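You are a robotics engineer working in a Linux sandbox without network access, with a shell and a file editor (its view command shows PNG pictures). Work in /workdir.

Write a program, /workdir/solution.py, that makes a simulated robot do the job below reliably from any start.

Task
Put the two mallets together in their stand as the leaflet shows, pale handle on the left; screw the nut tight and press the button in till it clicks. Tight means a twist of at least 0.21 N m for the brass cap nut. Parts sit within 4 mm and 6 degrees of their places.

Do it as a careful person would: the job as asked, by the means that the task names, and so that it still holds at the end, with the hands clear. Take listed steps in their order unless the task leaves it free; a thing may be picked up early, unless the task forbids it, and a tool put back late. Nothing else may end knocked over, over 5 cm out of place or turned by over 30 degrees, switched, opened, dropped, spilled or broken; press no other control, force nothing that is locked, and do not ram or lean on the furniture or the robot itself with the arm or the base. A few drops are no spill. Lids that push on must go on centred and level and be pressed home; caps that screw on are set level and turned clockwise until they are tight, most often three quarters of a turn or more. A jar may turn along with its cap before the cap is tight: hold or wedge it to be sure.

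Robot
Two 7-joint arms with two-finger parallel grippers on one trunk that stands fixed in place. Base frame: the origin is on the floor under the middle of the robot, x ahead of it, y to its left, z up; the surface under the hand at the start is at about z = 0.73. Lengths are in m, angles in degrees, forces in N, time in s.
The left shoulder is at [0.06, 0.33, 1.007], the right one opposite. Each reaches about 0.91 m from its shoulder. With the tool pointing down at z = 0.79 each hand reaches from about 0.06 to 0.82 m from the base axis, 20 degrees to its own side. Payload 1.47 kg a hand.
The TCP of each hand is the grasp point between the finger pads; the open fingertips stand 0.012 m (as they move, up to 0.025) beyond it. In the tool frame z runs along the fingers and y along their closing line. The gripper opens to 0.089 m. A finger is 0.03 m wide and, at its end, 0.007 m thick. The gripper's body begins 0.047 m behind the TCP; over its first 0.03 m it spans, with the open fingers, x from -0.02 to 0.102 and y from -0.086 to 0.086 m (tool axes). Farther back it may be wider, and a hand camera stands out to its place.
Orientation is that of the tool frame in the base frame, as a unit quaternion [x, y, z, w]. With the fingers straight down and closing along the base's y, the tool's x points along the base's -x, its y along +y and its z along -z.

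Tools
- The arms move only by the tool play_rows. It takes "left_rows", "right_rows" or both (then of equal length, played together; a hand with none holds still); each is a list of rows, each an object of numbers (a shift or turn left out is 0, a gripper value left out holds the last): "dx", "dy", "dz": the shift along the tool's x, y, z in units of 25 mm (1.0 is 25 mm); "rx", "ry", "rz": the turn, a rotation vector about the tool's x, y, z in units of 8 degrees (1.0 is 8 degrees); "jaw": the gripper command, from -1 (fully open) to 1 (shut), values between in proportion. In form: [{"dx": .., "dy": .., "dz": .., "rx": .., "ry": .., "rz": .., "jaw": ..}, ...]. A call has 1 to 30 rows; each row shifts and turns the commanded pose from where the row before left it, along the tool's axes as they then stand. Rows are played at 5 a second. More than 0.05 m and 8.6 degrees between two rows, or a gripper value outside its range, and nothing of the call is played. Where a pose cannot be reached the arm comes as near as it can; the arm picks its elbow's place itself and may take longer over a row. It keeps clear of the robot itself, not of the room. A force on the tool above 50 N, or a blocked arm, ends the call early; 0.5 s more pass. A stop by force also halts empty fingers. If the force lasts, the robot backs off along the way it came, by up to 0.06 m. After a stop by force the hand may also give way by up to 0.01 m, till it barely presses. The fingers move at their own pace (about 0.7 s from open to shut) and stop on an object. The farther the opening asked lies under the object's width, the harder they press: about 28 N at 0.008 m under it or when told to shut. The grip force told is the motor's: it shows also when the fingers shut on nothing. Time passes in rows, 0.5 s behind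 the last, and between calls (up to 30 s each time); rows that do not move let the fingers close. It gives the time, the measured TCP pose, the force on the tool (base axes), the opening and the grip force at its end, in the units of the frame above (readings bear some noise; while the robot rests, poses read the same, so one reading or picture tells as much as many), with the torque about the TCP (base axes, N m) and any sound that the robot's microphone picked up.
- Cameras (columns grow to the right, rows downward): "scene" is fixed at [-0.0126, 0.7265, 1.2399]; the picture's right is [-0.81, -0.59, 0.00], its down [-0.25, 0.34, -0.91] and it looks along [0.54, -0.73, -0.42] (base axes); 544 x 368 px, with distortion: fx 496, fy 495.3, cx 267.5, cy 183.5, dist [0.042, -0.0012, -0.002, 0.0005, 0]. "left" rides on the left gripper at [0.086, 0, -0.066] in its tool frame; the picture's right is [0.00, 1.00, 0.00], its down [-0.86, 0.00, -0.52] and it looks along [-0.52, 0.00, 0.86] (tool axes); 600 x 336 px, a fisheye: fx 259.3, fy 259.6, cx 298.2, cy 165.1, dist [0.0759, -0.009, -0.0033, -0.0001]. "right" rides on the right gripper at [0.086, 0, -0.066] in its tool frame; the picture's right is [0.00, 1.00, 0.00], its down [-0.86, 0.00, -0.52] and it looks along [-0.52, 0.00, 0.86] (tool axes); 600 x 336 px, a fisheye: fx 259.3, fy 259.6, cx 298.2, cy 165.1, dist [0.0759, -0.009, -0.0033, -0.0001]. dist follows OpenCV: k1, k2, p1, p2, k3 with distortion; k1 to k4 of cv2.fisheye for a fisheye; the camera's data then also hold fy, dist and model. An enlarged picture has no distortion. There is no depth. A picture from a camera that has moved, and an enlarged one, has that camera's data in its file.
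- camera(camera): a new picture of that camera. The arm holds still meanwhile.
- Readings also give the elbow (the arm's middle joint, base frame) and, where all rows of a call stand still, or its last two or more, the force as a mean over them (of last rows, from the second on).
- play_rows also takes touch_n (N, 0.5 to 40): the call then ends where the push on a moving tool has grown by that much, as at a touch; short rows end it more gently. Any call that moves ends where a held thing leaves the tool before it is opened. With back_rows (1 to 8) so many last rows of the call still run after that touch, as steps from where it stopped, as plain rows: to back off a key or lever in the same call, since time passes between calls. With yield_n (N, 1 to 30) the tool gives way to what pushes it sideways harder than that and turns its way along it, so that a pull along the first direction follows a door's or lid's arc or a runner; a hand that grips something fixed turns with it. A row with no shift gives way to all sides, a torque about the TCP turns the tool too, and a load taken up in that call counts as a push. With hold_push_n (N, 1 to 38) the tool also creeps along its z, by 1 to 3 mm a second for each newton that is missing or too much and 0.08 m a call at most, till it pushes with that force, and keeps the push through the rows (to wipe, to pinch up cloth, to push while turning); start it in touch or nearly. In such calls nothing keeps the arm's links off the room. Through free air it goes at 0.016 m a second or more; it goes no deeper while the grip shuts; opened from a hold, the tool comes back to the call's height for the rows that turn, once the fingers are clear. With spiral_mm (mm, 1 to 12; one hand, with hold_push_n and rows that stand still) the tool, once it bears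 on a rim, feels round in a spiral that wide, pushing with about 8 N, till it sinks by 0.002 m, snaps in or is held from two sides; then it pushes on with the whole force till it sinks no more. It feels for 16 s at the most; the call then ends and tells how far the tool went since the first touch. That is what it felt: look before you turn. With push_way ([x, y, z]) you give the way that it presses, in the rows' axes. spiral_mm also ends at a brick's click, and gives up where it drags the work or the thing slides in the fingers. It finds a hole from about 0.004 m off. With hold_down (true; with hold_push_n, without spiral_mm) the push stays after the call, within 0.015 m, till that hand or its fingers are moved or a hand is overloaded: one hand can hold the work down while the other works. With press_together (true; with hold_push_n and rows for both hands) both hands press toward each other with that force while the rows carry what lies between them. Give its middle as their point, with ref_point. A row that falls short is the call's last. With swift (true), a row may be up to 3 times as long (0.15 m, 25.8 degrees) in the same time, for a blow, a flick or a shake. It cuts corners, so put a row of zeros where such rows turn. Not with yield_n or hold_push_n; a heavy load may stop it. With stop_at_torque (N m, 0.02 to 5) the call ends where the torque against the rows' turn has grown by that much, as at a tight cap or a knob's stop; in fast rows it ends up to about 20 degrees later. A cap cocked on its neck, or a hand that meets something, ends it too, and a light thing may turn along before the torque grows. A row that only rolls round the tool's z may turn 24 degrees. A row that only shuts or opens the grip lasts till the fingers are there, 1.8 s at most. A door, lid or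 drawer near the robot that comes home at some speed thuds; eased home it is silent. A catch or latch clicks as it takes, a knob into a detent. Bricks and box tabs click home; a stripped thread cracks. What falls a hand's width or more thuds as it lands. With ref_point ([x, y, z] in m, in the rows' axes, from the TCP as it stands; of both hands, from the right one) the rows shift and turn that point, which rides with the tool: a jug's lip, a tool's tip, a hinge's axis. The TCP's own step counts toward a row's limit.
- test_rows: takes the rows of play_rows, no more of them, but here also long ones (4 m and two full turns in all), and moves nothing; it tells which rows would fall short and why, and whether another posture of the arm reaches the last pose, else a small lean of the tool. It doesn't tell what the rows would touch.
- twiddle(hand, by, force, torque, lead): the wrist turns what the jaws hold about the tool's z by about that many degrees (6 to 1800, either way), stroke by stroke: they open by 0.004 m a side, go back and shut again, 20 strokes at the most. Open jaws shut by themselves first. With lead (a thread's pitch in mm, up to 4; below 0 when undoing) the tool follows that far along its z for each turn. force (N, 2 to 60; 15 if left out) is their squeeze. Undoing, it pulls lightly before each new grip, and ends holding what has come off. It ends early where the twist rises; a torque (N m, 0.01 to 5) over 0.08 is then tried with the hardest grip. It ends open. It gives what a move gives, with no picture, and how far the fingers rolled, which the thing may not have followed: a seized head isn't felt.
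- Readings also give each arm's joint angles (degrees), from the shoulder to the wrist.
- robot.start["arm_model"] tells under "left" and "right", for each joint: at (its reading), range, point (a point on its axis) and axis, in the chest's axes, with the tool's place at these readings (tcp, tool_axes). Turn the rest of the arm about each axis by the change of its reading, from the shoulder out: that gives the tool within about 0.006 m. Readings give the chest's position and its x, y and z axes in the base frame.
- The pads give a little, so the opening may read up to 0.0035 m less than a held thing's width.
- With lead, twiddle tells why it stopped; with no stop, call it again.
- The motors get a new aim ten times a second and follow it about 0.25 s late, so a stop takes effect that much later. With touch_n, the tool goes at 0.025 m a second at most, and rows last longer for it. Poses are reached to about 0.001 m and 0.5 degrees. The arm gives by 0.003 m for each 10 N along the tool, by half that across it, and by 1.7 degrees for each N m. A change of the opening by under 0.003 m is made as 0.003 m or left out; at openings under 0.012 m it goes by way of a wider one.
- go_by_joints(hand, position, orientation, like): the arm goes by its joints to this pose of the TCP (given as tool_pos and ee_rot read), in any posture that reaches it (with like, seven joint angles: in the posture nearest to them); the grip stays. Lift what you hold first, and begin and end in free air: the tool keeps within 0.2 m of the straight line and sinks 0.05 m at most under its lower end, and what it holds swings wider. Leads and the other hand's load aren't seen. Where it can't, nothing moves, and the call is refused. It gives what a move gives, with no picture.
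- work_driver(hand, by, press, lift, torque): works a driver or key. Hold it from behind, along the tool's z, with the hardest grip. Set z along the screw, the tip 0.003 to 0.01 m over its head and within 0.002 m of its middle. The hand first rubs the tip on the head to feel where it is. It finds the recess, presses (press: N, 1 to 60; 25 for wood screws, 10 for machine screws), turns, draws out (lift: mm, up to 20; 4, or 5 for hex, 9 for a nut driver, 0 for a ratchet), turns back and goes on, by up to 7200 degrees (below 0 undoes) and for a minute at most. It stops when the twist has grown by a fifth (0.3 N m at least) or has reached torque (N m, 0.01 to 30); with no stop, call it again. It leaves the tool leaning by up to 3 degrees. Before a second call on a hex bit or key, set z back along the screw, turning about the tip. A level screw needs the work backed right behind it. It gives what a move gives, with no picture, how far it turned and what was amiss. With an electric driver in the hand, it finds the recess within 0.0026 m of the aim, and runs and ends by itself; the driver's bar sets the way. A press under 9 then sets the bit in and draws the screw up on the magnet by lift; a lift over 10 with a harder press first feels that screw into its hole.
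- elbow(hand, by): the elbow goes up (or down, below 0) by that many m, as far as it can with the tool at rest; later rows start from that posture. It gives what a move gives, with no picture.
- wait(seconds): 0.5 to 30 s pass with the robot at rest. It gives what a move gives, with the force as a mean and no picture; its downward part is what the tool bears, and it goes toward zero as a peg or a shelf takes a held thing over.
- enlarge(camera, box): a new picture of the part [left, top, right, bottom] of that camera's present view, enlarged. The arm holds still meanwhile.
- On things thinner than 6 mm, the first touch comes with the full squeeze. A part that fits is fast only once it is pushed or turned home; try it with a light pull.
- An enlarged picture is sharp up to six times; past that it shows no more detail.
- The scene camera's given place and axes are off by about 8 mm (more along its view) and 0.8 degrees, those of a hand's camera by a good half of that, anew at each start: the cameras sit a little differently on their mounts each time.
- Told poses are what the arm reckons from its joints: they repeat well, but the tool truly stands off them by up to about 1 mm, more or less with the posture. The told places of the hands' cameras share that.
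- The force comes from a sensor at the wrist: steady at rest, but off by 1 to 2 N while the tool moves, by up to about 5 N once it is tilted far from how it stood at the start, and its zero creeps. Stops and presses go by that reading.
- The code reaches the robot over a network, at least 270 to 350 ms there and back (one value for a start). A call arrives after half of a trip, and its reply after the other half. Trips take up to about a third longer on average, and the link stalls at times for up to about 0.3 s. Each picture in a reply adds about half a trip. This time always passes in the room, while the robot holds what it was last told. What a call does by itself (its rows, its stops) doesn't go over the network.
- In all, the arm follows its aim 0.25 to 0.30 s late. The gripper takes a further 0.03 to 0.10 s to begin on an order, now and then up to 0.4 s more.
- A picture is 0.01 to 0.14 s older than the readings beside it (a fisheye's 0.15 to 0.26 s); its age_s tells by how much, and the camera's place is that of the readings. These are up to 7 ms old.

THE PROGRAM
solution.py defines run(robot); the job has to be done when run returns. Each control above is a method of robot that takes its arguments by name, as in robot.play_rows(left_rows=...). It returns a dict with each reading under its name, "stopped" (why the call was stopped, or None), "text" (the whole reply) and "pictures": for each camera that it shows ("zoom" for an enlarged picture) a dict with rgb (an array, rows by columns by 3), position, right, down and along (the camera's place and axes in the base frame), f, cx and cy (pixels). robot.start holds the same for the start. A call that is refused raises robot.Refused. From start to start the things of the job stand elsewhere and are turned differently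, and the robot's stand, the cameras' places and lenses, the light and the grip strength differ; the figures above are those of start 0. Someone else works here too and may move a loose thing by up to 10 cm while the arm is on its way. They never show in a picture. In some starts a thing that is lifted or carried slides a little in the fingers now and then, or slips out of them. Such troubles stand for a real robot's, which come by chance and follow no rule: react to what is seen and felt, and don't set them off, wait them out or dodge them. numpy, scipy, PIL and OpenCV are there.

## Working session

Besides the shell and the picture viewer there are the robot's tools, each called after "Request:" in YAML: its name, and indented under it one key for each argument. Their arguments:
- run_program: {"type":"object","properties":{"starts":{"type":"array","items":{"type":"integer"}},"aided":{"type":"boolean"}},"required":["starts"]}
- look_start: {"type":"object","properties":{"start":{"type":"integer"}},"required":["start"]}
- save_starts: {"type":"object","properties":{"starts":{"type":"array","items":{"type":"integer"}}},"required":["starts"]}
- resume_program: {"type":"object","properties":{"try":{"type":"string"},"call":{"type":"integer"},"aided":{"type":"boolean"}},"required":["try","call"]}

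Start 0 reads:
time_s: 0.0
left_tool_pos: [0.4363, 0.1535, 1.0204]
left_ee_rot: [0.0, 1.0, 0.001, 0.0]
left_wrist_force: [0.0, 0.0, 0.0]
left_moment: [0.0, 0.0, 0.0]
left_finger_gap: 0.0888
left_gripper_force: 0.0
left_joint angles: [39.8, -12.3, -13.3, 120.8, -3.0, 71.3, -152.3]
left_elbow: [0.058, 0.3472, 1.304]
right_tool_pos: [0.4179, -0.1976, 1.0718]
right_ee_rot: [0.0, 1.0, -0.002, 0.001]
right_wrist_force: [0.0, 0.0, 0.0]
right_moment: [0.0, 0.0, 0.0]
right_finger_gap: 0.0888
right_gripper_force: 0.1
right_joint angles: [80.9, -30.6, -46.3, 117.8, -21.9, 84.9, -139.1]
right_elbow: [0.0789, -0.453, 1.278]
chest position: [0.0001, 0.0001, 1.007]
chest axes: [[1.0, -0.0002, 0.0], [0.0002, 1.0, 0.0], [0.0, 0.0, 1.0]]
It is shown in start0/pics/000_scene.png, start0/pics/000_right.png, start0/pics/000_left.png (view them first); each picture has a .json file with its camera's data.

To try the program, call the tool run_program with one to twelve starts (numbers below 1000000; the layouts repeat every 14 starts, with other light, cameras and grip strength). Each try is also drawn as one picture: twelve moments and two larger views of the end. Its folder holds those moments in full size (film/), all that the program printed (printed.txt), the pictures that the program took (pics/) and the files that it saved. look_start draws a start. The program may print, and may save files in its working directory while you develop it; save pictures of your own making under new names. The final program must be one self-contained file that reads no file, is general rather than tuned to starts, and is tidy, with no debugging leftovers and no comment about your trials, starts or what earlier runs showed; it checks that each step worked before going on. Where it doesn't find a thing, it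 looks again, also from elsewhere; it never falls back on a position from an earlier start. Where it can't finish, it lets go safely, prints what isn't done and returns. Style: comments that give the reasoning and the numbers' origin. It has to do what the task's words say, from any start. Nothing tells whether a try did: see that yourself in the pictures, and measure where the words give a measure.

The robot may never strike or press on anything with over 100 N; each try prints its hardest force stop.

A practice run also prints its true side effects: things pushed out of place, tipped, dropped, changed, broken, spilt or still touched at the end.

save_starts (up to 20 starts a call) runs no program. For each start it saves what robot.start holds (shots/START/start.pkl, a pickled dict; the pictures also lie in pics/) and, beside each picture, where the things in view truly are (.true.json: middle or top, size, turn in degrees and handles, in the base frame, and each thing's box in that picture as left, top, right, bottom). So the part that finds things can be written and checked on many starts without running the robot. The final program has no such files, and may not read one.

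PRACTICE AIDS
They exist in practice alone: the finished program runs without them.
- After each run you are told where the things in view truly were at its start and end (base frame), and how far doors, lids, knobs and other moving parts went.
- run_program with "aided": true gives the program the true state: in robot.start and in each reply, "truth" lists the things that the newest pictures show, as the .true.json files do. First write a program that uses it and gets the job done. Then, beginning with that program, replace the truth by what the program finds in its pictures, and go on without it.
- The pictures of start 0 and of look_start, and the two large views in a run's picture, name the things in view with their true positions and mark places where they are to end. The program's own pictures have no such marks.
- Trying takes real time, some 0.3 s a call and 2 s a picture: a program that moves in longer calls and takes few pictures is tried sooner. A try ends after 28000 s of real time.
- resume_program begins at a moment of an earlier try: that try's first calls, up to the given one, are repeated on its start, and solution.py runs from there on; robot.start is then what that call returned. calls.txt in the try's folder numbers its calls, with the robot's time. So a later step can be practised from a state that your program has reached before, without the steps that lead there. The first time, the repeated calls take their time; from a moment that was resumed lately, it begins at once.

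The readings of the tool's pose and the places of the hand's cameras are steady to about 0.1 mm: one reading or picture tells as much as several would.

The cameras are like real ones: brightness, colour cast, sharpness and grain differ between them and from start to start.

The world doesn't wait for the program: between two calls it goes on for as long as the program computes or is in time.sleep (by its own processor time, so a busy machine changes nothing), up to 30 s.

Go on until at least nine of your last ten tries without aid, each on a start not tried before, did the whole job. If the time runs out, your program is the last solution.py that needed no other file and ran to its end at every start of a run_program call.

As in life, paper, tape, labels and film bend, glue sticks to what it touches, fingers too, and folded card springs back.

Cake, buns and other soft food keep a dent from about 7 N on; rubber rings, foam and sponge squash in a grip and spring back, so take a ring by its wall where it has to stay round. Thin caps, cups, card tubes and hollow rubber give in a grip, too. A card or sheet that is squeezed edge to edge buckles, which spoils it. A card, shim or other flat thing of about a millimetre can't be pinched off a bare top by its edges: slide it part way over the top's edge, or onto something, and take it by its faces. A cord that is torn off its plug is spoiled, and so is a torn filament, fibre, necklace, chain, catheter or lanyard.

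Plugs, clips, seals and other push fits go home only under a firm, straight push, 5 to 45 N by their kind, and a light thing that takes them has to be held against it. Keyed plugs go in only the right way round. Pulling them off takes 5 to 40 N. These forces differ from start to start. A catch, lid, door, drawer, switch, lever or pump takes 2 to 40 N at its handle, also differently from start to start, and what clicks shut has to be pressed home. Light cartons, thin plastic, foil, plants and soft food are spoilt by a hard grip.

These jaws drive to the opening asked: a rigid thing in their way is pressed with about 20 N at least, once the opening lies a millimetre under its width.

```bash
cd /workdir; ls -laR . | head -50; for f in start0/pics/*.json; do echo $f; cat $f; echo; done; nproc; free -g; python3 -c "import cv2, scipy, numpy; print(cv2.__version__, scipy.__version__, numpy.__version__)"
```

```text
.:
total 16
drwxr-xr-x  4 agent agent 4096 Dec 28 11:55 .
drwxr-xr-x 22 root  root  4096 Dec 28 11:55 ..
drwxr-xr-x  2 agent agent 4096 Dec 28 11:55 pics
drwxr-xr-x  3 agent agent 4096 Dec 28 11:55 start0

./pics:
total 8
drwxr-xr-x 2 agent agent 4096 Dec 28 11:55 .
drwxr-xr-x 4 agent agent 4096 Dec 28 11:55 ..

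./start0:
total 12
drwxr-xr-x 3 agent agent 4096 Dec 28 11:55 .
drwxr-xr-x 4 agent agent 4096 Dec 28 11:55 ..
drwxr-xr-x 2 agent agent 4096 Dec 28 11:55 pics

./start0/pics:
total 856
drwxr-xr-x 2 agent agent   4096 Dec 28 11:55 .
drwxr-xr-x 3 agent agent   4096 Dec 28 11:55 ..
-rw-r--r-- 1 agent agent    272 Jan  1  1970 000_left.json
-rw-r--r-- 1 agent agent 255019 Jan  1  1970 000_left.png
-rw-r--r-- 1 agent agent    273 Jan  1  1970 000_right.json
-rw-r--r-- 1 agent agent 300347 Jan  1  1970 000_right.png
-rw-r--r-- 1 agent agent    275 Jan  1  1970 000_scene.json
-rw-r--r-- 1 agent agent 292622 Jan  1  1970 000_scene.png
start0/pics/000_left.json
{"position": [0.3503, 0.1535, 1.0861], "right": [0.0001, 1.0, 0.0018], "down": [0.8554, -0.0011, 0.5181], "along": [0.5181, 0.0015, -0.8554], "f": 259.3, "cx": 298.2, "cy": 165.1, "fy": 259.6, "dist": [0.0759, -0.009, -0.0033, -0.0001], "model": "fisheye", "age_s": 0.241}
start0/pics/000_right.json
{"position": [0.3314, -0.1974, 1.1375], "right": [0.0006, 1.0, -0.0029], "down": [0.8543, 0.001, 0.5198], "along": [0.5198, -0.0029, -0.8543], "f": 259.3, "cx": 298.2, "cy": 165.1, "fy": 259.6, "dist": [0.0759, -0.009, -0.0033, -0.0001], "model": "fisheye", "age_s": 0.226}
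start0/pics/000_scene.json
{"position": [-0.0126, 0.7265, 1.2399], "right": [-0.8074, -0.59, 0.0], "down": [-0.2473, 0.3384, -0.9079], "along": [0.5357, -0.7331, -0.4192], "f": 496.0, "cx": 267.5, "cy": 183.5, "fy": 495.3, "dist": [0.042, -0.0012, -0.002, 0.0005, 0], "model": "radial", "age_s": 0.112}
2
               total        used        free      shared  buff/cache   available
Mem:               3           0           3           0           0           3
Swap:              0           0           0
4.12.0 1.16.1 2.3.5
```

View /workdir/start0/pics/000_scene.png

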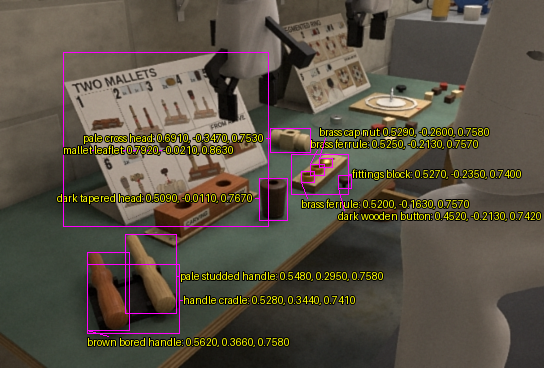

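View /workdir/start0/pics/000_right.png

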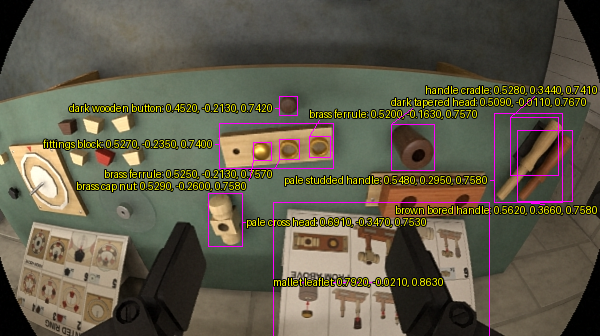

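View /workdir/start0/pics/000_left.png

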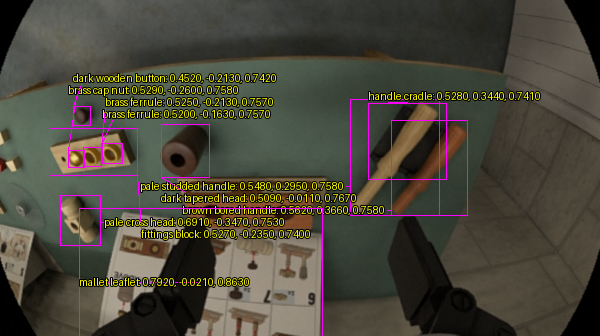

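Request:
save_starts:
  starts: [0,1,2,3,4,5,6,7,8,9,10,11,12,13]

```text
shots/0: start.pkl, pics/000_scene.true.json, pics/000_right.true.json, pics/000_left.true.json
shots/1: start.pkl, pics/000_scene.true.json, pics/000_right.true.json, pics/000_left.true.json
shots/2: start.pkl, pics/000_scene.true.json, pics/000_right.true.json, pics/000_left.true.json
shots/3: start.pkl, pics/000_scene.true.json, pics/000_right.true.json, pics/000_left.true.json
shots/4: start.pkl, pics/000_scene.true.json, pics/000_right.true.json, pics/000_left.true.json
shots/5: start.pkl, pics/000_scene.true.json, pics/000_right.true.json, pics/000_left.true.json
shots/6: start.pkl, pics/000_scene.true.json, pics/000_right.true.json, pics/000_left.true.json
shots/7: start.pkl, pics/000_scene.true.json, pics/000_right.true.json, pics/000_left.true.json
shots/8: start.pkl, pics/000_scene.true.json, pics/000_right.true.json, pics/000_left.true.json
shots/9: start.pkl, pics/000_scene.true.json, pics/000_right.true.json, pics/000_left.true.json
shots/10: start.pkl, pics/000_scene.true.json, pics/000_right.true.json, pics/000_left.true.json
shots/11: start.pkl, pics/000_scene.true.json, pics/000_right.true.json, pics/000_left.true.json
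shots/12: start.pkl, pics/000_scene.true.json, pics/000_right.true.json, pics/000_left.true.json
shots/13: start.pkl, pics/000_scene.true.json, pics/000_right.true.json, pics/000_left.true.json
```

```bash
cd /workdir; cat > solution.py <<'EOF'
import numpy as np, cv2, json
def save(name, p):
    cv2.imwrite(name + ".png", p["rgb"][:, :, ::-1])
def run(robot):
    s = robot.start
    for k, v in s.items():
        if k != "pictures":
            print(k, ":", v)
    for k, p in s["pictures"].items():
        print(k, {a: b for a, b in p.items() if a != "rgb"})
    for i, box in enumerate([[60, 45, 280, 230], [60, 60, 170, 150], [140, 50, 250, 140], [80, 135, 190, 225], [165, 110, 275, 200], [135, 160, 275, 250], [260, 115, 360, 200], [75, 225, 195, 340]]):
        r = robot.enlarge(camera="scene", box=box)
        p = r["pictures"]["zoom"]
        print(r["text"], p["rgb"].shape, {a: b for a, b in p.items() if a != "rgb"})
        save("z%d" % i, p)
EOF
```

```text
(no output)
```

Request:
run_program:
  starts: [0]
  aided: true

```text
start 0: the program ran to its end; ended at 4 s after 8 calls; force stops 0; side effects: none; picture: runs/002_start0/film.png
truly, at the start (base frame, m): pale studded handle middle [0.548, 0.295, 0.758], turned -116.0 degrees; brass ferrule middle [0.52, -0.163, 0.757], turned -85.0 degrees; dark tapered head middle [0.509, -0.011, 0.767], turned -11.0 degrees; brown bored handle middle [0.562, 0.366, 0.758], turned -116.0 degrees; brass ferrule middle [0.525, -0.213, 0.757], turned -85.0 degrees; pale cross head middle [0.691, -0.347, 0.753], turned -173.0 degrees; brass cap nut middle [0.529, -0.26, 0.758], turned -85.0 degrees; dark wooden button middle [0.452, -0.213, 0.742], turned 68.0 degrees; fittings block middle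 [0.527, -0.235, 0.74], turned -85.0 degrees; handle cradle middle [0.528, 0.344, 0.741], turned -116.0 degrees; mallet leaflet middle [0.792, -0.021, 0.863], turned -96.0 degrees
truly, at the end (base frame, m): pale studded handle middle [0.548, 0.295, 0.758], turned -116.0 degrees; brass ferrule middle [0.52, -0.163, 0.757], turned -85.0 degrees; dark tapered head middle [0.509, -0.011, 0.767], turned -11.0 degrees; brown bored handle middle [0.562, 0.366, 0.758], turned -116.0 degrees; brass ferrule middle [0.525, -0.213, 0.757], turned -85.0 degrees; pale cross head middle [0.691, -0.347, 0.753], turned -173.0 degrees; brass cap nut middle [0.529, -0.26, 0.758], turned -85.0 degrees; dark wooden button middle [0.452, -0.213, 0.742], turned 68.0 degrees; fittings block middle [0.527, -0.235, 0.74], turned -85.0 degrees; handle cradle middle [0.528, 0.344, 0.741], turned -116.0 degrees; mallet leaflet middle [0.792, -0.021, 0.863], turned -96.0 degrees
.2, 'cy': 165.1, 'fy': 259.6, 'dist': array([ 0.0759, -0.009 , -0.0033, -0.0001]), 'model': 'fisheye', 'age_s': 0.241}
2.01 times; it has an f, cx and cy of its own (371, 544, 3) {'position': array([-0.0126,  0.7265,  1.2399]), 'right': array([-0.8074, -0.59  ,  0.    ]), 'down': array([-0.2473,  0.3384, -0.9079]), 'along': array([ 0.5357, -0.7331, -0.4192]), 'f': 997.8, 'cx': 466.7, 'cy': 277.5, 'age_s': 0.099}
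4.13 times; it has an f, cx and cy of its own (371, 544, 3) {'position': array([-0.0126,  0.7265,  1.2399]), 'right': array([-0.8074, -0.59  ,  0.    ]), 'down': array([-0.2473,  0.3384, -0.9079]), 'along': array([ 0.5357, -0.7331, -0.4192]), 'f': 2049.6, 'cx': 898.1, 'cy': 507.9, 'age_s': 0.088}
4.14 times; it has an f, cx and cy of its own (371, 544, 3) {'position': array([-0.0126,  0.7265,  1.2399]), 'right': array([-0.8074, -0.59  ,  0.    ]), 'down': array([-0.2473,  0.3384, -0.9079]), 'along': array([ 0.5357, -0.7331, -0.4192]), 'f': 2053.4, 'cx': 571.3, 'cy': 550.7, 'age_s': 0.1}
4.12 times; it has an f, cx and cy of its own (371, 544, 3) {'position': array([-0.0126,  0.7265,  1.2399]), 'right': array([-0.8074, -0.59  ,  0.    ]), 'down': array([-0.2473,  0.3384, -0.9079]), 'along': array([ 0.5357, -0.7331, -0.4192]), 'f': 2045.9, 'cx': 816.2, 'cy': 199.8, 'age_s': 0.109}
4.12 times; it has an f, cx and cy of its own (371, 544, 3) {'position': array([-0.0126,  0.7265,  1.2399]), 'right': array([-0.8074, -0.59  ,  0.    ]), 'down': array([-0.2473,  0.3384, -0.9079]), 'along': array([ 0.5357, -0.7331, -0.4192]), 'f': 2045.9, 'cx': 467.5, 'cy': 303.0, 'age_s': 0.098}
3.89 times; it has an f, cx and cy of its own (371, 544, 3) {'position': array([-0.0126,  0.7265,  1.2399]), 'right': array([-0.8074, -0.59  ,  0.    ]), 'down': array([-0.2473,  0.3384, -0.9079]), 'along': array([ 0.5357, -0.7331, -0.4192]), 'f': 1931.8, 'cx': 514.6, 'cy': 101.7, 'age_s': 0.086}
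4.37 times; it has an f, cx and cy of its own (371, 544, 3) {'position': array([-0.0126,  0.7265,  1.2399]), 'right': array([-0.8074, -0.59  ,  0.    ]), 'down': array([-0.2473,  0.3384, -0.9079]), 'along': array([ 0.5357, -0.7331, -0.4192]), 'f': 2166.7, 'cx': 86.6, 'cy': 299.0, 'age_s': 0.108}
3.23 times; it has an f, cx and cy of its own (371, 544, 3) {'position': array([-0.0126,  0.7265,  1.2399]), 'right': array([-0.8074, -0.59  ,  0.    ]), 'down': array([-0.2473,  0.3384, -0.9079]), 'along': array([ 0.5357, -0.7331, -0.4192]), 'f': 1603.3, 'cx': 698.1, 'cy': -134.0, 'age_s': 0.097}
```

```bash
cd /workdir; ls -R runs | head -60; cat runs/002_start0/printed.txt | head -60; cat shots/0/pics/000_scene.true.json; cat runs/002_start0/calls.txt
```

```text
runs:
002_start0

runs/002_start0:
calls.txt
film
film.png
pics
printed.txt
solution.py
z0.png
z1.png
z2.png
z3.png
z4.png
z5.png
z6.png
z7.png

runs/002_start0/film:
00_0s.png
01_0s.png
02_0s.png
03_0s.png
04_0s.png
05_0s.png
06_4s.png
07_4s.png
08_4s.png
09_4s.png
10_4s.png
11_4s.png

runs/002_start0/pics:
000_left.json
000_left.png
000_right.json
000_right.png
000_scene.json
000_scene.png
001_zoom.json
001_zoom.png
002_zoom.json
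002_zoom.png
003_zoom.json
003_zoom.png
004_zoom.json
004_zoom.png
005_zoom.json
005_zoom.png
006_zoom.json
006_zoom.png
007_zoom.json
007_zoom.png
008_zoom.json
008_zoom.png
stopped : None
text : time_s: 0.0
left_tool_pos: [0.4363, 0.1535, 1.0204]
left_ee_rot: [0.0, 1.0, 0.001, 0.0]
left_wrist_force: [0.0, 0.0, 0.0]
left_moment: [0.0, 0.0, 0.0]
left_finger_gap: 0.0888
left_gripper_force: 0.0
left_joint angles: [39.8, -12.3, -13.3, 120.8, -3.0, 71.3, -152.3]
left_elbow: [0.058, 0.3472, 1.304]
right_tool_pos: [0.4179, -0.1976, 1.0718]
right_ee_rot: [0.0, 1.0, -0.002, 0.001]
right_wrist_force: [0.0, 0.0, 0.0]
right_moment: [0.0, 0.0, 0.0]
right_finger_gap: 0.0888
right_gripper_force: 0.1
right_joint angles: [80.9, -30.6, -46.3, 117.8, -21.9, 84.9, -139.1]
right_elbow: [0.0789, -0.453, 1.278]
chest position: [0.0001, 0.0001, 1.007]
chest axes: [[1.0, -0.0002, 0.0], [0.0002, 1.0, 0.0], [0.0, 0.0, 1.0]]
time_s : 0.0
left_tool_pos : [0.4363, 0.1535, 1.0204]
left_ee_rot : [0.0, 1.0, 0.001, 0.0]
left_wrist_force : [0.0, 0.0, 0.0]
left_moment : [0.0, 0.0, 0.0]
left_finger_gap : 0.0888
left_gripper_force : 0.0
left_joint angles : [39.8, -12.3, -13.3, 120.8, -3.0, 71.3, -152.3]
left_elbow : [0.058, 0.3472, 1.304]
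right_tool_pos : [0.4179, -0.1976, 1.0718]
right_ee_rot : [0.0, 1.0, -0.002, 0.001]
right_wrist_force : [0.0, 0.0, 0.0]
right_moment : [0.0, 0.0, 0.0]
right_finger_gap : 0.0888
right_gripper_force : 0.1
right_joint angles : [80.9, -30.6, -46.3, 117.8, -21.9, 84.9, -139.1]
right_elbow : [0.0789, -0.453, 1.278]
chest position : [0.0001, 0.0001, 1.007]
chest axes : [[1.0, -0.0002, 0.0], [0.0002, 1.0, 0.0], [0.0, 0.0, 1.0]]
truth : [{'name': 'pale studded handle', 'centre': [0.548, 0.295, 0.758], 'size': [0.031, 0.031, 0.218], 'yaw': -116.0, 'tilt': 90, 'foot_top_z': [0.742, 0.773]}, {'name': 'brass ferrule', 'centre': [0.52, -0.163, 0.757], 'size': [0.031, 0.031, 0.014], 'yaw': -85.0, 'tilt': 0, 'foot_top_z': [0.75, 0.764]}, {'name': 'dark tapered head', 'centre': [0.509, -0.011, 0.767], 'size': [0.055, 0.055, 0.075], 'yaw': -11.0, 'tilt': 0, 'foot_top_z': [0.73, 0.805]}, {'name': 'brown bored handle', 'centre': [0.562, 0.366, 0.758], 'size': [0.031, 0.031, 0.18], 'yaw': -116.0, 'tilt': 90, 'foot_top_z': [0.742, 0.773]}, {'name': 'brass ferrule', 'centre': [0.525, -0.213, 0.757], 'size': [0.031, 0.031, 0.014], 'yaw': -85.0, 'tilt': 0, 'foot_top_z': [0.75, 0.764]}, {'name': 'pale cross head', 'centre': [0.691, -0.347, 0.753], 'size': [0.108, 0.046, 0.046], 'yaw': -173.0, 'tilt': 0, 'foot_top_z': [0.73, 0.776]}, {'name': 'brass cap nut', 'centre': [0.529, -0.26, 0.758], 'size': [0.029, 0.029, 0.016], 'yaw': -85.0, 'tilt': 0, 'foot_top_z': [0.75, 0.766]}, {'name': 'dark wooden button', 'centre': [0.452, -0.213, 0.742], 'size': [0.027, 0.027, 0.025], 'yaw': 68.0, 'tilt': 0, 'foot_top_z': [0.73, 0.755]}, {'name': 'fittings block', 'centre': [0.527, -0.235, 0.74], 'size': [0.19, 0.06, 0.02], 'yaw': -85.0, 'tilt': 0, 'foot_top_z': [0.73, 0.75]}, {'name': 'handle cradle', 'centre':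 [0.528, 0.344, 0.741], 'size': [0.118, 0.1, 0.022], 'yaw': -116.0, 'tilt': 0, 'foot_top_z': [0.73, 0.752]}, {'name': 'mallet leaflet', 'centre': [0.792, -0.021, 0.863], 'size': [0.42, 0.193, 0.265], 'yaw': -96.0, 'tilt': 0, 'foot_top_z': [0.73, 0.995]}]
arm_model : {'left': {'at': [39.75, -12.33, -13.31, 120.78, -3.04, 71.29, -152.26], 'range': [[-175.0, 175.0], [-116.0, 118.0], [-175.0, 175.0], [-3.0, 181.0], [-175.0, 175.0], [-95.0, 178.0], [-175.0, 175.0]], 'point': [[0.06, 0.33, 0.0], [0.06, 0.33, 0.0], [0.0119, 0.37, 0.2862], [0.058, 0.3474, 0.2972], [0.3691, 0.1887, 0.2603], [0.3691, 0.1887, 0.2603], [0.4363, 0.1534, 0.1633]], 'axis': [[0.0, 0.0, -1.0], [0.6395, 0.7688, 0.0], [0.1642, -0.1365, -0.9769], [0.4493, 0.892, -0.0492], [-0.8385, 0.4401, 0.3214], [0.465, 0.8853, 0.001], [0.0002, -0.0012, 1.0]], 'slides': [False, False, False, False, False, False, False], 'tcp': [0.4363, 0.1536, 0.0135], 'tool_axes': [[-1.0, -0.0006, 0.0002], [-0.0006, 1.0, 0.0012], [-0.0002, 0.0012, -1.0]]}, 'right': {'at': [80.86, -30.61, -46.29, 117.77, -21.92, 84.9, -139.09], 'range': [[-175.0, 175.0], [-116.0, 118.0], [-175.0, 175.0], [-3.0, 181.0], [-175.0, 175.0], [-95.0, 178.0], [-175.0, 175.0]], 'point': [[0.06, -0.33, 0.0], [0.06, -0.33, 0.0], [0.0363, -0.4773, 0.2522], [0.0787, -0.4525, 0.2706], [0.3602, -0.2465, 0.3117], [0.3602, -0.2465, 0.3117], [0.4178, -0.1971, 0.2146]], 'axis': [[0.0, 0.0, 1.0], [-0.9873, 0.1588, 0.0], [-0.0809, -0.5027, 0.8607], [-0.5834, 0.724, 0.3681], [0.7527, 0.6522, -0.0896], [-0.6551, 0.7555, -0.004], [0.0021, -0.0035, -1.0]], 'slides': [False, False, False, False, False, False, False], 'tcp': [0.4181, -0.1976, 0.0648], 'tool_axes': [[-1.0, -0.0003, -0.0021], [-0.0003, 1.0, -0.0035], [0.0021, -0.0035, -1.0]]}}
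scene {'position': array([-0.0126,  0.7265,  1.2399]), 'right': array([-0.8074, -0.59  ,  0.    ]), 'down': array([-0.2473,  0.3384, -0.9079]), 'along': array([ 0.5357, -0.7331, -0.4192]), 'f': 496.0, 'cx': 267.5, 'cy': 183.5, 'fy': 495.3, 'dist': array([ 0.042 , -0.0012, -0.002 ,  0.0005,  0.    ]), 'model': 'radial', 'age_s': 0.112}
right {'position': array([ 0.3314, -0.1974,  1.1375]), 'right': array([ 6.0e-04,  1.0e+00, -2.9e-03]), 'down': array([0.8543, 0.001 , 0.5198]), 'along': array([ 0.5198, -0.0029, -0.8543]), 'f': 259.3, 'cx': 298.2, 'cy': 165.1, 'fy': 259.6, 'dist': array([ 0.0759, -0.009 , -0.0033, -0.0001]), 'model': 'fisheye', 'age_s': 0.226}
left {'position': array([0.3503, 0.1535, 1.0861]), 'right': array([1.0e-04, 1.0e+00, 1.8e-03]), 'down': array([ 0.8554, -0.0011,  0.5181]), 'along': array([ 0.5181,  0.0015, -0.8554]), 'f': 259.3, 'cx': 298.2, 'cy': 165.1, 'fy': 259.6, 'dist': array([ 0.0759, -0.009 , -0.0033, -0.0001]), 'model': 'fisheye', 'age_s': 0.241}
2.01 times; it has an f, cx and cy of its own (371, 544, 3) {'position': array([-0.0126,  0.7265,  1.2399]), 'right': array([-0.8074, -0.59  ,  0.    ]), 'down': array([-0.2473,  0.3384, -0.9079]), 'along': array([ 0.5357, -0.7331, -0.4192]), 'f': 997.8, 'cx': 466.7, 'cy': 277.5, 'age_s': 0.099}
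4.13 times; it has an f, cx and cy of its own (371, 544, 3) {'position': array([-0.0126,  0.7265,  1.2399]), 'right': array([-0.8074, -0.59  ,  0.    ]), 'down': array([-0.2473,  0.3384, -0.9079]), 'along': array([ 0.5357, -0.7331, -0.4192]), 'f': 2049.6, 'cx': 898.1, 'cy': 507.9, 'age_s': 0.088}
4.14 times; it has an f, cx and cy of its own (371, 544, 3) {'position': array([-0.0126,  0.7265,  1.2399]), 'right': array([-0.8074, -0.59  ,  0.    ]), 'down': array([-0.2473,  0.3384, -0.9079]), 'along': array([ 0.5357, -0.7331, -0.4192]), 'f': 2053.4, 'cx': 571.3, 'cy': 550.7, 'age_s': 0.1}
4.12 times; it has an f, cx and cy of its own (371, 544, 3) {'position': array([-0.0126,  0.7265,  1.2399]), 'right': array([-0.8074, -0.59  ,  0.    ]), 'down': array([-0.2473,  0.3384, -0.9079]), 'along': array([ 0.5357, -0.7331, -0.4192]), 'f': 2045.9, 'cx': 816.2, 'cy': 199.8, 'age_s': 0.109}
4.12 times; it has an f, cx and cy of its own (371, 544, 3) {'position': array([-0.0126,  0.7265,  1.2399]), 'right': array([-0.8074, -0.59  ,  0.    ]), 'down': array([-0.2473,  0.3384, -0.9079]), 'along': array([ 0.5357, -0.7331, -0.4192]), 'f': 2045.9, 'cx': 467.5, 'cy': 303.0, 'age_s': 0.098}
3.89 times; it has an f, cx and cy of its own (371, 544, 3) {'position': array([-0.0126,  0.7265,  1.2399]), 'right': array([-0.8074, -0.59  ,  0.    ]), 'down': array([-0.2473,  0.3384, -0.9079]), 'along': array([ 0.5357, -0.7331, -0.4192]), 'f': 1931.8, 'cx': 514.6, 'cy': 101.7, 'age_s': 0.086}
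4.37 times; it has an f, cx and cy of its own (371, 544, 3) {'position': array([-0.0126,  0.7265,  1.2399]), 'right': array([-0.8074, -0.59  ,  0.    ]), 'down': array([-0.2473,  0.3384, -0.9079]), 'along': array([ 0.5357, -0.7331, -0.4192]), 'f': 2166.7, 'cx': 86.6, 'cy': 299.0, 'age_s': 0.108}
3.23 times; it has an f, cx and cy of its own (371, 544, 3) {'position': array([-0.0126,  0.7265,  1.2399]), 'right': array([-0.8074, -0.59  ,  0.    ]), 'down': array([-0.2473,  0.3384, -0.9079]), 'along': array([ 0.5357, -0.7331, -0.4192]), 'f': 1603.3, 'cx': 698.1, 'cy': -134.0, 'age_s': 0.097}
{"time_s": 0.0, "things": [{"name": "pale studded handle", "centre": [0.548, 0.295, 0.758], "size": [0.031, 0.031, 0.218], "yaw": -116.0, "tilt": 90, "foot_top_z": [0.742, 0.773], "box": [125, 234, 176, 313]}, {"name": "brass ferrule", "centre": [0.52, -0.163, 0.757], "size": [0.031, 0.031, 0.014], "yaw": -85.0, "tilt": 0, "foot_top_z": [0.75, 0.764], "box": [301, 171, 314, 182]}, {"name": "dark tapered head", "centre": [0.509, -0.011, 0.767], "size": [0.055, 0.055, 0.075], "yaw": -11.0, "tilt": 0, "foot_top_z": [0.73, 0.805], "box": [259, 178, 287, 220]}, {"name": "brown bored handle", "centre": [0.562, 0.366, 0.758], "size": [0.031, 0.031, 0.18], "yaw": -116.0, "tilt": 90, "foot_top_z": [0.742, 0.773], "box": [87, 252, 129, 330]}, {"name": "brass ferrule", "centre": [0.525, -0.213, 0.757], "size": [0.031, 0.031, 0.014], "yaw": -85.0, "tilt": 0, "foot_top_z": [0.75, 0.764], "box": [310, 164, 324, 175]}, {"name": "pale cross head", "centre": [0.691, -0.347, 0.753], "size": [0.108, 0.046, 0.046], "yaw": -173.0, "tilt": 0, "foot_top_z": [0.73, 0.776], "box": [270, 128, 310, 152]}, {"name": "brass cap nut", "centre": [0.529, -0.26, 0.758], "size": [0.029, 0.029, 0.016], "yaw": -85.0, "tilt":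 0, "foot_top_z": [0.75, 0.766], "box": [319, 158, 332, 167]}, {"name": "dark wooden button", "centre": [0.452, -0.213, 0.742], "size": [0.027, 0.027, 0.025], "yaw": 68.0, "tilt": 0, "foot_top_z": [0.73, 0.755], "box": [338, 175, 351, 188]}, {"name": "fittings block", "centre": [0.527, -0.235, 0.74], "size": [0.19, 0.06, 0.02], "yaw": -85.0, "tilt": 0, "foot_top_z": [0.73, 0.75], "box": [291, 154, 348, 194]}, {"name": "handle cradle", "centre": [0.528, 0.344, 0.741], "size": [0.118, 0.1, 0.022], "yaw": -116.0, "tilt": 0, "foot_top_z": [0.73, 0.752], "box": [87, 264, 179, 333]}, {"name": "mallet leaflet", "centre": [0.792, -0.021, 0.863], "size": [0.42, 0.193, 0.265], "yaw": -96.0, "tilt": 0, "foot_top_z": [0.73, 0.995], "box": [63, 52, 268, 226]}]}1 0.2 s enlarge
2 0.7 s enlarge
3 1.2 s enlarge
4 1.8 s enlarge
5 2.3 s enlarge
6 2.8 s enlarge
7 3.4 s enlarge
8 3.9 s enlarge
```

View /workdir/runs/002_start0/z0.png

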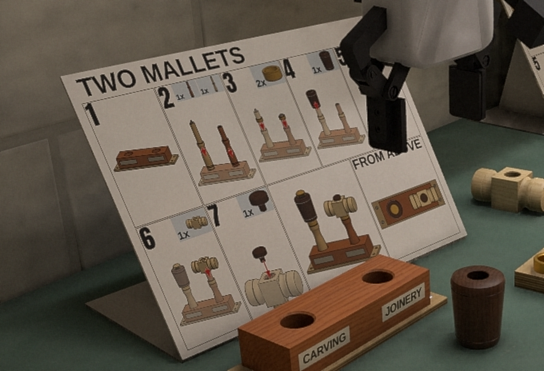

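```bash
cd /workdir; cat > montage.py <<'EOF'
import sys, cv2, numpy as np
def montage(files, out, cols=2, scale=1.0, label=True):
    ims=[cv2.imread(f) if isinstance(f,str) else f for f in files]
    ims=[cv2.resize(i,None,fx=scale,fy=scale,interpolation=cv2.INTER_AREA if scale<1 else cv2.INTER_CUBIC) for i in ims]
    h=max(i.shape[0] for i in ims); w=max(i.shape[1] for i in ims)
    rows=(len(ims)+cols-1)//cols
    M=np.zeros((rows*h,cols*w,3),np.uint8)
    for k,i in enumerate(ims):
        r,c=divmod(k,cols); M[r*h:r*h+i.shape[0],c*w:c*w+i.shape[1]]=i
        if label and isinstance(files[k],str):
            cv2.putText(M,'/'.join(files[k].split('/')[-3:])[-40:],(c*w+3,r*h+12),0,0.4,(0,255,255),1)
    cv2.imwrite(out,M)
if __name__=="__main__":
    montage(sys.argv[4:],sys.argv[1],int(sys.argv[2]),float(sys.argv[3]))
EOF
python3 montage.py m.png 3 1 runs/002_start0/z[1-7].png
```

```text
(no output)
```

View /workdir/m.png

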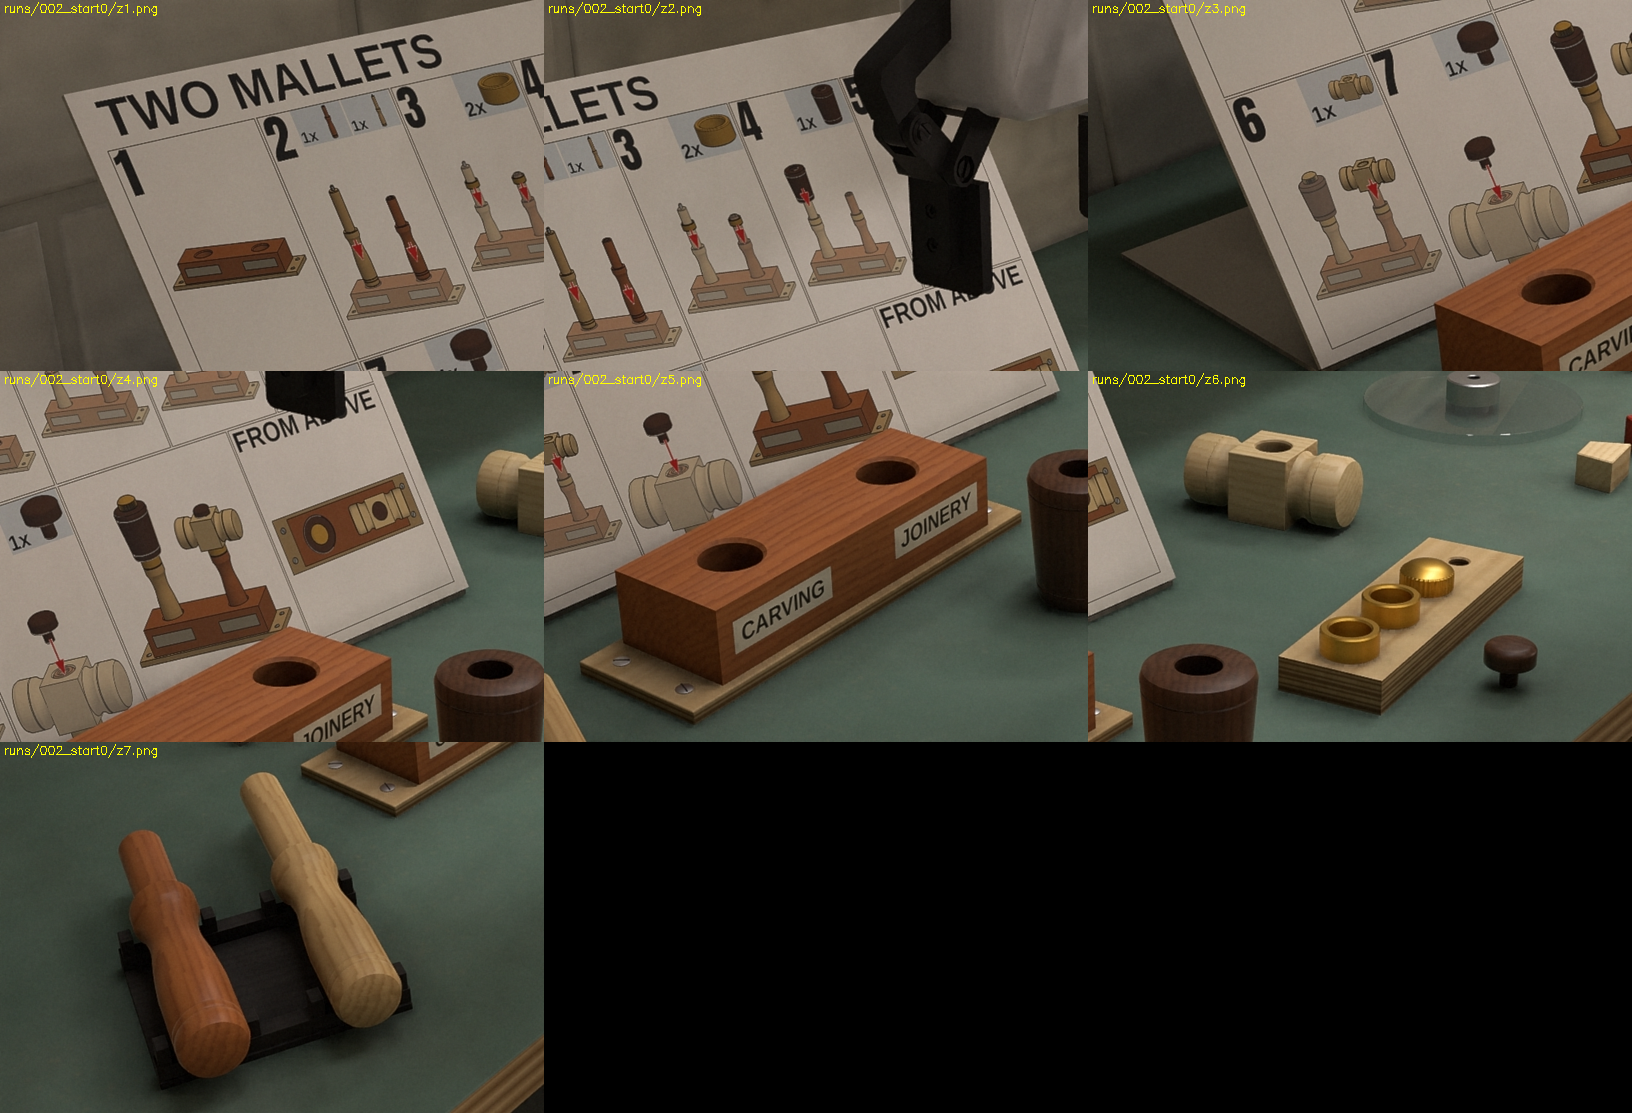

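```bash
cd /workdir; python3 montage.py m.png 3 1 shots/{0,1,2,3,4,5,6,7,8}/pics/000_scene.png; python3 montage.py m2.png 3 1 shots/{9,10,11,12,13}/pics/000_scene.png
python3 - <<'EOF'
import json,pickle
for s in range(14):
    d={}
    for c in ['scene','left','right']:
        for t in json.load(open(f'shots/{s}/pics/000_{c}.true.json'))['things']:
            d[(t['name'],tuple(t['centre']))]=t
    st=pickle.load(open(f'shots/{s}/start.pkl','rb'))
    print(s, st['left_tool_pos'], st['right_tool_pos'], st['chest position'], st['pictures']['scene']['position'])
    print('   ', '; '.join(f"{k[0].split()[0]} {k[0].split()[-1]} {k[1]} {t['yaw']:.0f}/{t['tilt']}" for k,t in sorted(d.items())))
EOF
```

```text
0 [0.4363, 0.1535, 1.0204] [0.4179, -0.1976, 1.0718] [0.0001, 0.0001, 1.007] [-0.0126  0.7265  1.2399]
    brass nut (0.529, -0.26, 0.758) -85/0; brass ferrule (0.52, -0.163, 0.757) -85/0; brass ferrule (0.525, -0.213, 0.757) -85/0; brown handle (0.562, 0.366, 0.758) -116/90; dark head (0.509, -0.011, 0.767) -11/0; dark button (0.452, -0.213, 0.742) 68/0; fittings block (0.527, -0.235, 0.74) -85/0; handle cradle (0.528, 0.344, 0.741) -116/0; mallet leaflet (0.792, -0.021, 0.863) -96/0; pale head (0.691, -0.347, 0.753) -173/0; pale handle (0.548, 0.295, 0.758) -116/90
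1 [0.4423, 0.1356, 1.0583] [0.3694, -0.1296, 1.0844] [0.0001, 0.0002, 1.0072] [0.1437 0.8496 1.2132]
    brass nut (0.524, -0.224, 0.758) -85/0; brass ferrule (0.516, -0.127, 0.757) -85/0; brass ferrule (0.52, -0.177, 0.757) -85/0; brown handle (0.534, 0.37, 0.758) -55/90; dark head (0.444, 0.007, 0.767) -95/0; dark button (0.748, -0.169, 0.742) -90/0; fittings block (0.522, -0.199, 0.74) -85/0; handle cradle (0.537, 0.33, 0.741) -55/0; pale head (0.695, -0.049, 0.753) -75/0; pale handle (0.589, 0.324, 0.758) -55/90
2 [0.4231, 0.1879, 1.0432] [0.4251, -0.1829, 1.0782] [-0.0001, 0.0, 1.0071] [0.1833 0.6934 1.2368]
    brass nut (0.612, -0.267, 0.758) -82/0; brass ferrule (0.599, -0.171, 0.757) -82/0; brass ferrule (0.606, -0.22, 0.757) -82/0; brown handle (0.671, 0.338, 0.758) -106/90; dark head (0.612, 0.005, 0.767) -70/0; dark button (0.536, -0.437, 0.742) -2/0; fittings block (0.609, -0.242, 0.74) -82/0; handle cradle (0.642, 0.31, 0.741) -106/0; pale head (0.746, -0.287, 0.753) -54/0; pale handle (0.67, 0.266, 0.758) -106/90
3 [0.4498, 0.109, 1.0355] [0.4343, -0.3113, 1.0177] [0.0, -0.0001, 1.0068] [0.1277 0.7841 1.1133]
    brass nut (0.529, -0.229, 0.758) -89/0; brass ferrule (0.529, -0.182, 0.757) -89/0; brass ferrule (0.529, -0.132, 0.757) -89/0; brown handle (0.553, 0.345, 0.758) -119/90; dark head (0.439, -0.287, 0.767) -33/0; dark button (0.495, -0.385, 0.742) 5/0; fittings block (0.529, -0.204, 0.74) -89/0; handle cradle (0.518, 0.324, 0.741) -119/0; pale head (0.641, -0.188, 0.753) 153/0; pale segment (0.475, -0.597, 0.741) -106/0; pale segment (0.475, -0.519, 0.741) -80/0; pale segment (0.547, -0.519, 0.741) -82/0; pale handle (0.535, 0.274, 0.758) -119/90; red segment (0.547, -0.597, 0.741) -115/0
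4 [0.4252, 0.1829, 1.0165] [0.4743, -0.271, 1.0133] [0.0001, 0.0, 1.0069] [0.3134 0.8318 1.247 ]
    brass nut (0.581, -0.21, 0.758) -114/0; brass ferrule (0.6, -0.167, 0.757) -114/0; brass ferrule (0.621, -0.121, 0.757) -114/0; brown handle (0.514, 0.418, 0.758) -91/90; clear plate (0.687, -0.55, 0.742) -90/0; dark segment (0.475, -0.625, 0.741) -91/0; dark head (0.713, -0.173, 0.767) -48/0; dark button (0.546, 0.012, 0.742) 24/0; fittings block (0.591, -0.187, 0.74) -114/0; handle cradle (0.493, 0.383, 0.741) -91/0; pale head (0.459, -0.022, 0.753) 65/0; pale segment (0.475, -0.547, 0.741) -106/0; pale segment (0.475, -0.469, 0.741) -80/0; pale segment (0.547, -0.469, 0.741) -82/0; pale handle (0.532, 0.348, 0.758) -91/90; red segment (0.547, -0.547, 0.741) -115/0
5 [0.4314, 0.1683, 1.0221] [0.4709, -0.2558, 1.0187] [0.0001, -0.0001, 1.007] [0.1008 0.6984 1.1892]
    brass nut (0.648, -0.317, 0.758) -100/0; brass ferrule (0.656, -0.271, 0.757) -100/0; brass ferrule (0.665, -0.222, 0.757) -100/0; brown handle (0.612, 0.35, 0.758) -116/90; dark head (0.739, 0.036, 0.767) -174/0; dark button (0.499, -0.413, 0.742) 35/0; fittings block (0.653, -0.292, 0.74) -100/0; handle cradle (0.578, 0.328, 0.741) -116/0; pale head (0.538, -0.093, 0.753) -37/0; pale segment (0.525, -0.569, 0.741) -80/0; pale segment (0.597, -0.569, 0.741) -82/0; pale handle (0.598, 0.279, 0.758) -116/90
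6 [0.4361, 0.1552, 1.0443] [0.4013, -0.2296, 1.0821] [-0.0001, -0.0, 1.0071] [0.125  0.7036 1.1095]
    brass nut (0.59, -0.304, 0.758) -107/0; brass ferrule (0.604, -0.259, 0.757) -107/0; brass ferrule (0.619, -0.212, 0.757) -107/0; brown handle (0.713, 0.305, 0.758) -121/90; dark head (0.555, -0.067, 0.767) 78/0; dark button (0.658, -0.102, 0.75) -86/0; fittings block (0.598, -0.28, 0.74) -107/0; handle cradle (0.677, 0.286, 0.741) -121/0; pale head (0.487, -0.318, 0.753) 99/0; pale handle (0.693, 0.235, 0.758) -121/90
7 [0.4214, 0.1914, 1.0085] [0.3602, -0.1534, 1.0869] [-0.0001, 0.0001, 1.007] [ 0.1612 -0.7387  1.2647]
    brass nut (0.487, -0.151, 0.758) -72/0; brass ferrule (0.457, -0.059, 0.757) -72/0; brass ferrule (0.473, -0.107, 0.757) -72/0; brown handle (0.539, 0.329, 0.758) -90/90; dark head (0.606, -0.137, 0.767) 38/0; dark button (0.573, -0.014, 0.742) -10/0; fittings block (0.479, -0.128, 0.74) -72/0; handle cradle (0.519, 0.294, 0.741) -90/0; pale head (0.744, -0.256, 0.753) 79/0; pale handle (0.558, 0.259, 0.758) -90/90
8 [0.4408, 0.285, 0.9947] [0.4532, -0.0939, 1.0085] [0.0001, -0.0001, 1.0071] [ 0.1962 -0.6609  1.0855]
    brass nut (0.568, -0.1, 0.758) -85/0; brass ferrule (0.559, -0.004, 0.757) -85/0; brass ferrule (0.563, -0.054, 0.757) -85/0; brown handle (0.551, 0.395, 0.758) -60/90; dark head (0.774, 0.1, 0.767) 27/0; dark button (0.479, -0.088, 0.742) -103/0; fittings block (0.565, -0.076, 0.74) -85/0; handle cradle (0.551, 0.354, 0.741) -60/0; pale head (0.577, -0.251, 0.753) 9/0; pale segment (0.525, -0.419, 0.741) -80/0; pale segment (0.597, -0.419, 0.741) -82/0; pale handle (0.602, 0.343, 0.758) -60/90
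9 [0.4447, 0.1289, 0.9933] [0.4571, -0.3039, 1.0197] [0.0, 0.0, 1.007] [-0.0243  0.6738  1.0517]
    brass nut (0.453, -0.299, 0.758) -94/0; brass ferrule (0.456, -0.252, 0.757) -94/0; brass ferrule (0.459, -0.202, 0.757) -94/0; brown handle (0.531, 0.255, 0.758) -86/90; dark head (0.502, 0.033, 0.767) 136/0; dark button (0.562, -0.168, 0.742) 70/0; fittings block (0.454, -0.274, 0.74) -94/0; handle cradle (0.513, 0.219, 0.741) -86/0; mallet leaflet (0.839, 0.115, 0.863) -83/0; pale head (0.762, -0.355, 0.753) -97/0; pale segment (0.475, -0.647, 0.741) -106/0; pale segment (0.475, -0.569, 0.741) -80/0; pale segment (0.547, -0.569, 0.741) -82/0; pale handle (0.555, 0.187, 0.758) -86/90
10 [0.4154, 0.2036, 1.0886] [0.3618, -0.1512, 1.0873] [0.0, -0.0001, 1.0068] [0.2064 0.8291 1.2023]
    brass nut (0.444, -0.063, 0.758) -78/0; brass ferrule (0.423, 0.032, 0.757) -78/0; brass ferrule (0.434, -0.017, 0.757) -78/0; brown handle (0.449, 0.34, 0.758) -89/90; dark head (0.52, -0.217, 0.767) 178/0; dark button (0.56, -0.058, 0.742) 131/0; fittings block (0.439, -0.038, 0.74) -78/0; handle cradle (0.429, 0.305, 0.741) -89/0; mallet leaflet (0.728, 0.035, 0.863) -93/0; pale head (0.673, -0.293, 0.753) 108/0; pale handle (0.469, 0.27, 0.758) -89/90
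11 [0.4099, 0.2147, 1.093] [0.4348, -0.1575, 0.9937] [-0.0003, 0.0001, 1.007] [0.1463 0.9584 1.1659]
    brass nut (0.539, -0.15, 0.758) -107/0; brass ferrule (0.553, -0.105, 0.757) -107/0; brass ferrule (0.568, -0.058, 0.757) -107/0; brown handle (0.607, 0.488, 0.758) -117/90; dark head (0.679, -0.174, 0.767) 178/0; dark button (0.65, -0.081, 0.742) -59/0; fittings block (0.547, -0.126, 0.74) -107/0; pale head (0.807, -0.155, 0.753) -86/0; pale segment (0.525, -0.497, 0.741) -106/0; pale segment (0.525, -0.419, 0.741) -80/0; pale segment (0.597, -0.419, 0.741) -82/0; pale handle (0.593, 0.417, 0.758) -117/90
12 [0.4322, 0.2957, 1.0475] [0.4904, -0.1051, 1.0539] [-0.0, 0.0001, 1.0071] [0.0473 0.8357 1.0686]
    brass nut (0.575, -0.158, 0.758) -96/0; brass ferrule (0.579, -0.111, 0.757) -96/0; brass ferrule (0.584, -0.061, 0.757) -96/0; brown handle (0.684, 0.424, 0.758) -83/90; dark head (0.54, 0.102, 0.767) -89/0; dark button (0.81, -0.017, 0.742) -1/0; fittings block (0.577, -0.133, 0.74) -96/0; handle cradle (0.668, 0.387, 0.741) -83/0; pale head (0.837, -0.152, 0.753) -37/0; pale handle (0.711, 0.357, 0.758) -83/90
13 [0.4584, 0.2323, 1.0133] [0.4273, -0.1792, 1.058] [0.0001, -0.0001, 1.0071] [ 0.1587 -0.6932  1.0443]
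    brass nut (0.51, -0.231, 0.758) -73/0; brass ferrule (0.483, -0.138, 0.757) -73/0; brass ferrule (0.497, -0.186, 0.757) -73/0; brown handle (0.547, 0.387, 0.758) -79/90; dark head (0.459, 0.158, 0.767) 172/0; dark button (0.493, -0.035, 0.742) 112/0; fittings block (0.503, -0.207, 0.74) -73/0; handle cradle (0.534, 0.349, 0.741) -79/0; mallet leaflet (0.822, 0.118, 0.863) -89/0; pale head (0.642, -0.172, 0.753) -20/0; pale segment (0.425, -0.469, 0.741) -80/0; pale segment (0.497, -0.469, 0.741) -82/0; pale handle (0.579, 0.322, 0.758) -79/90
```

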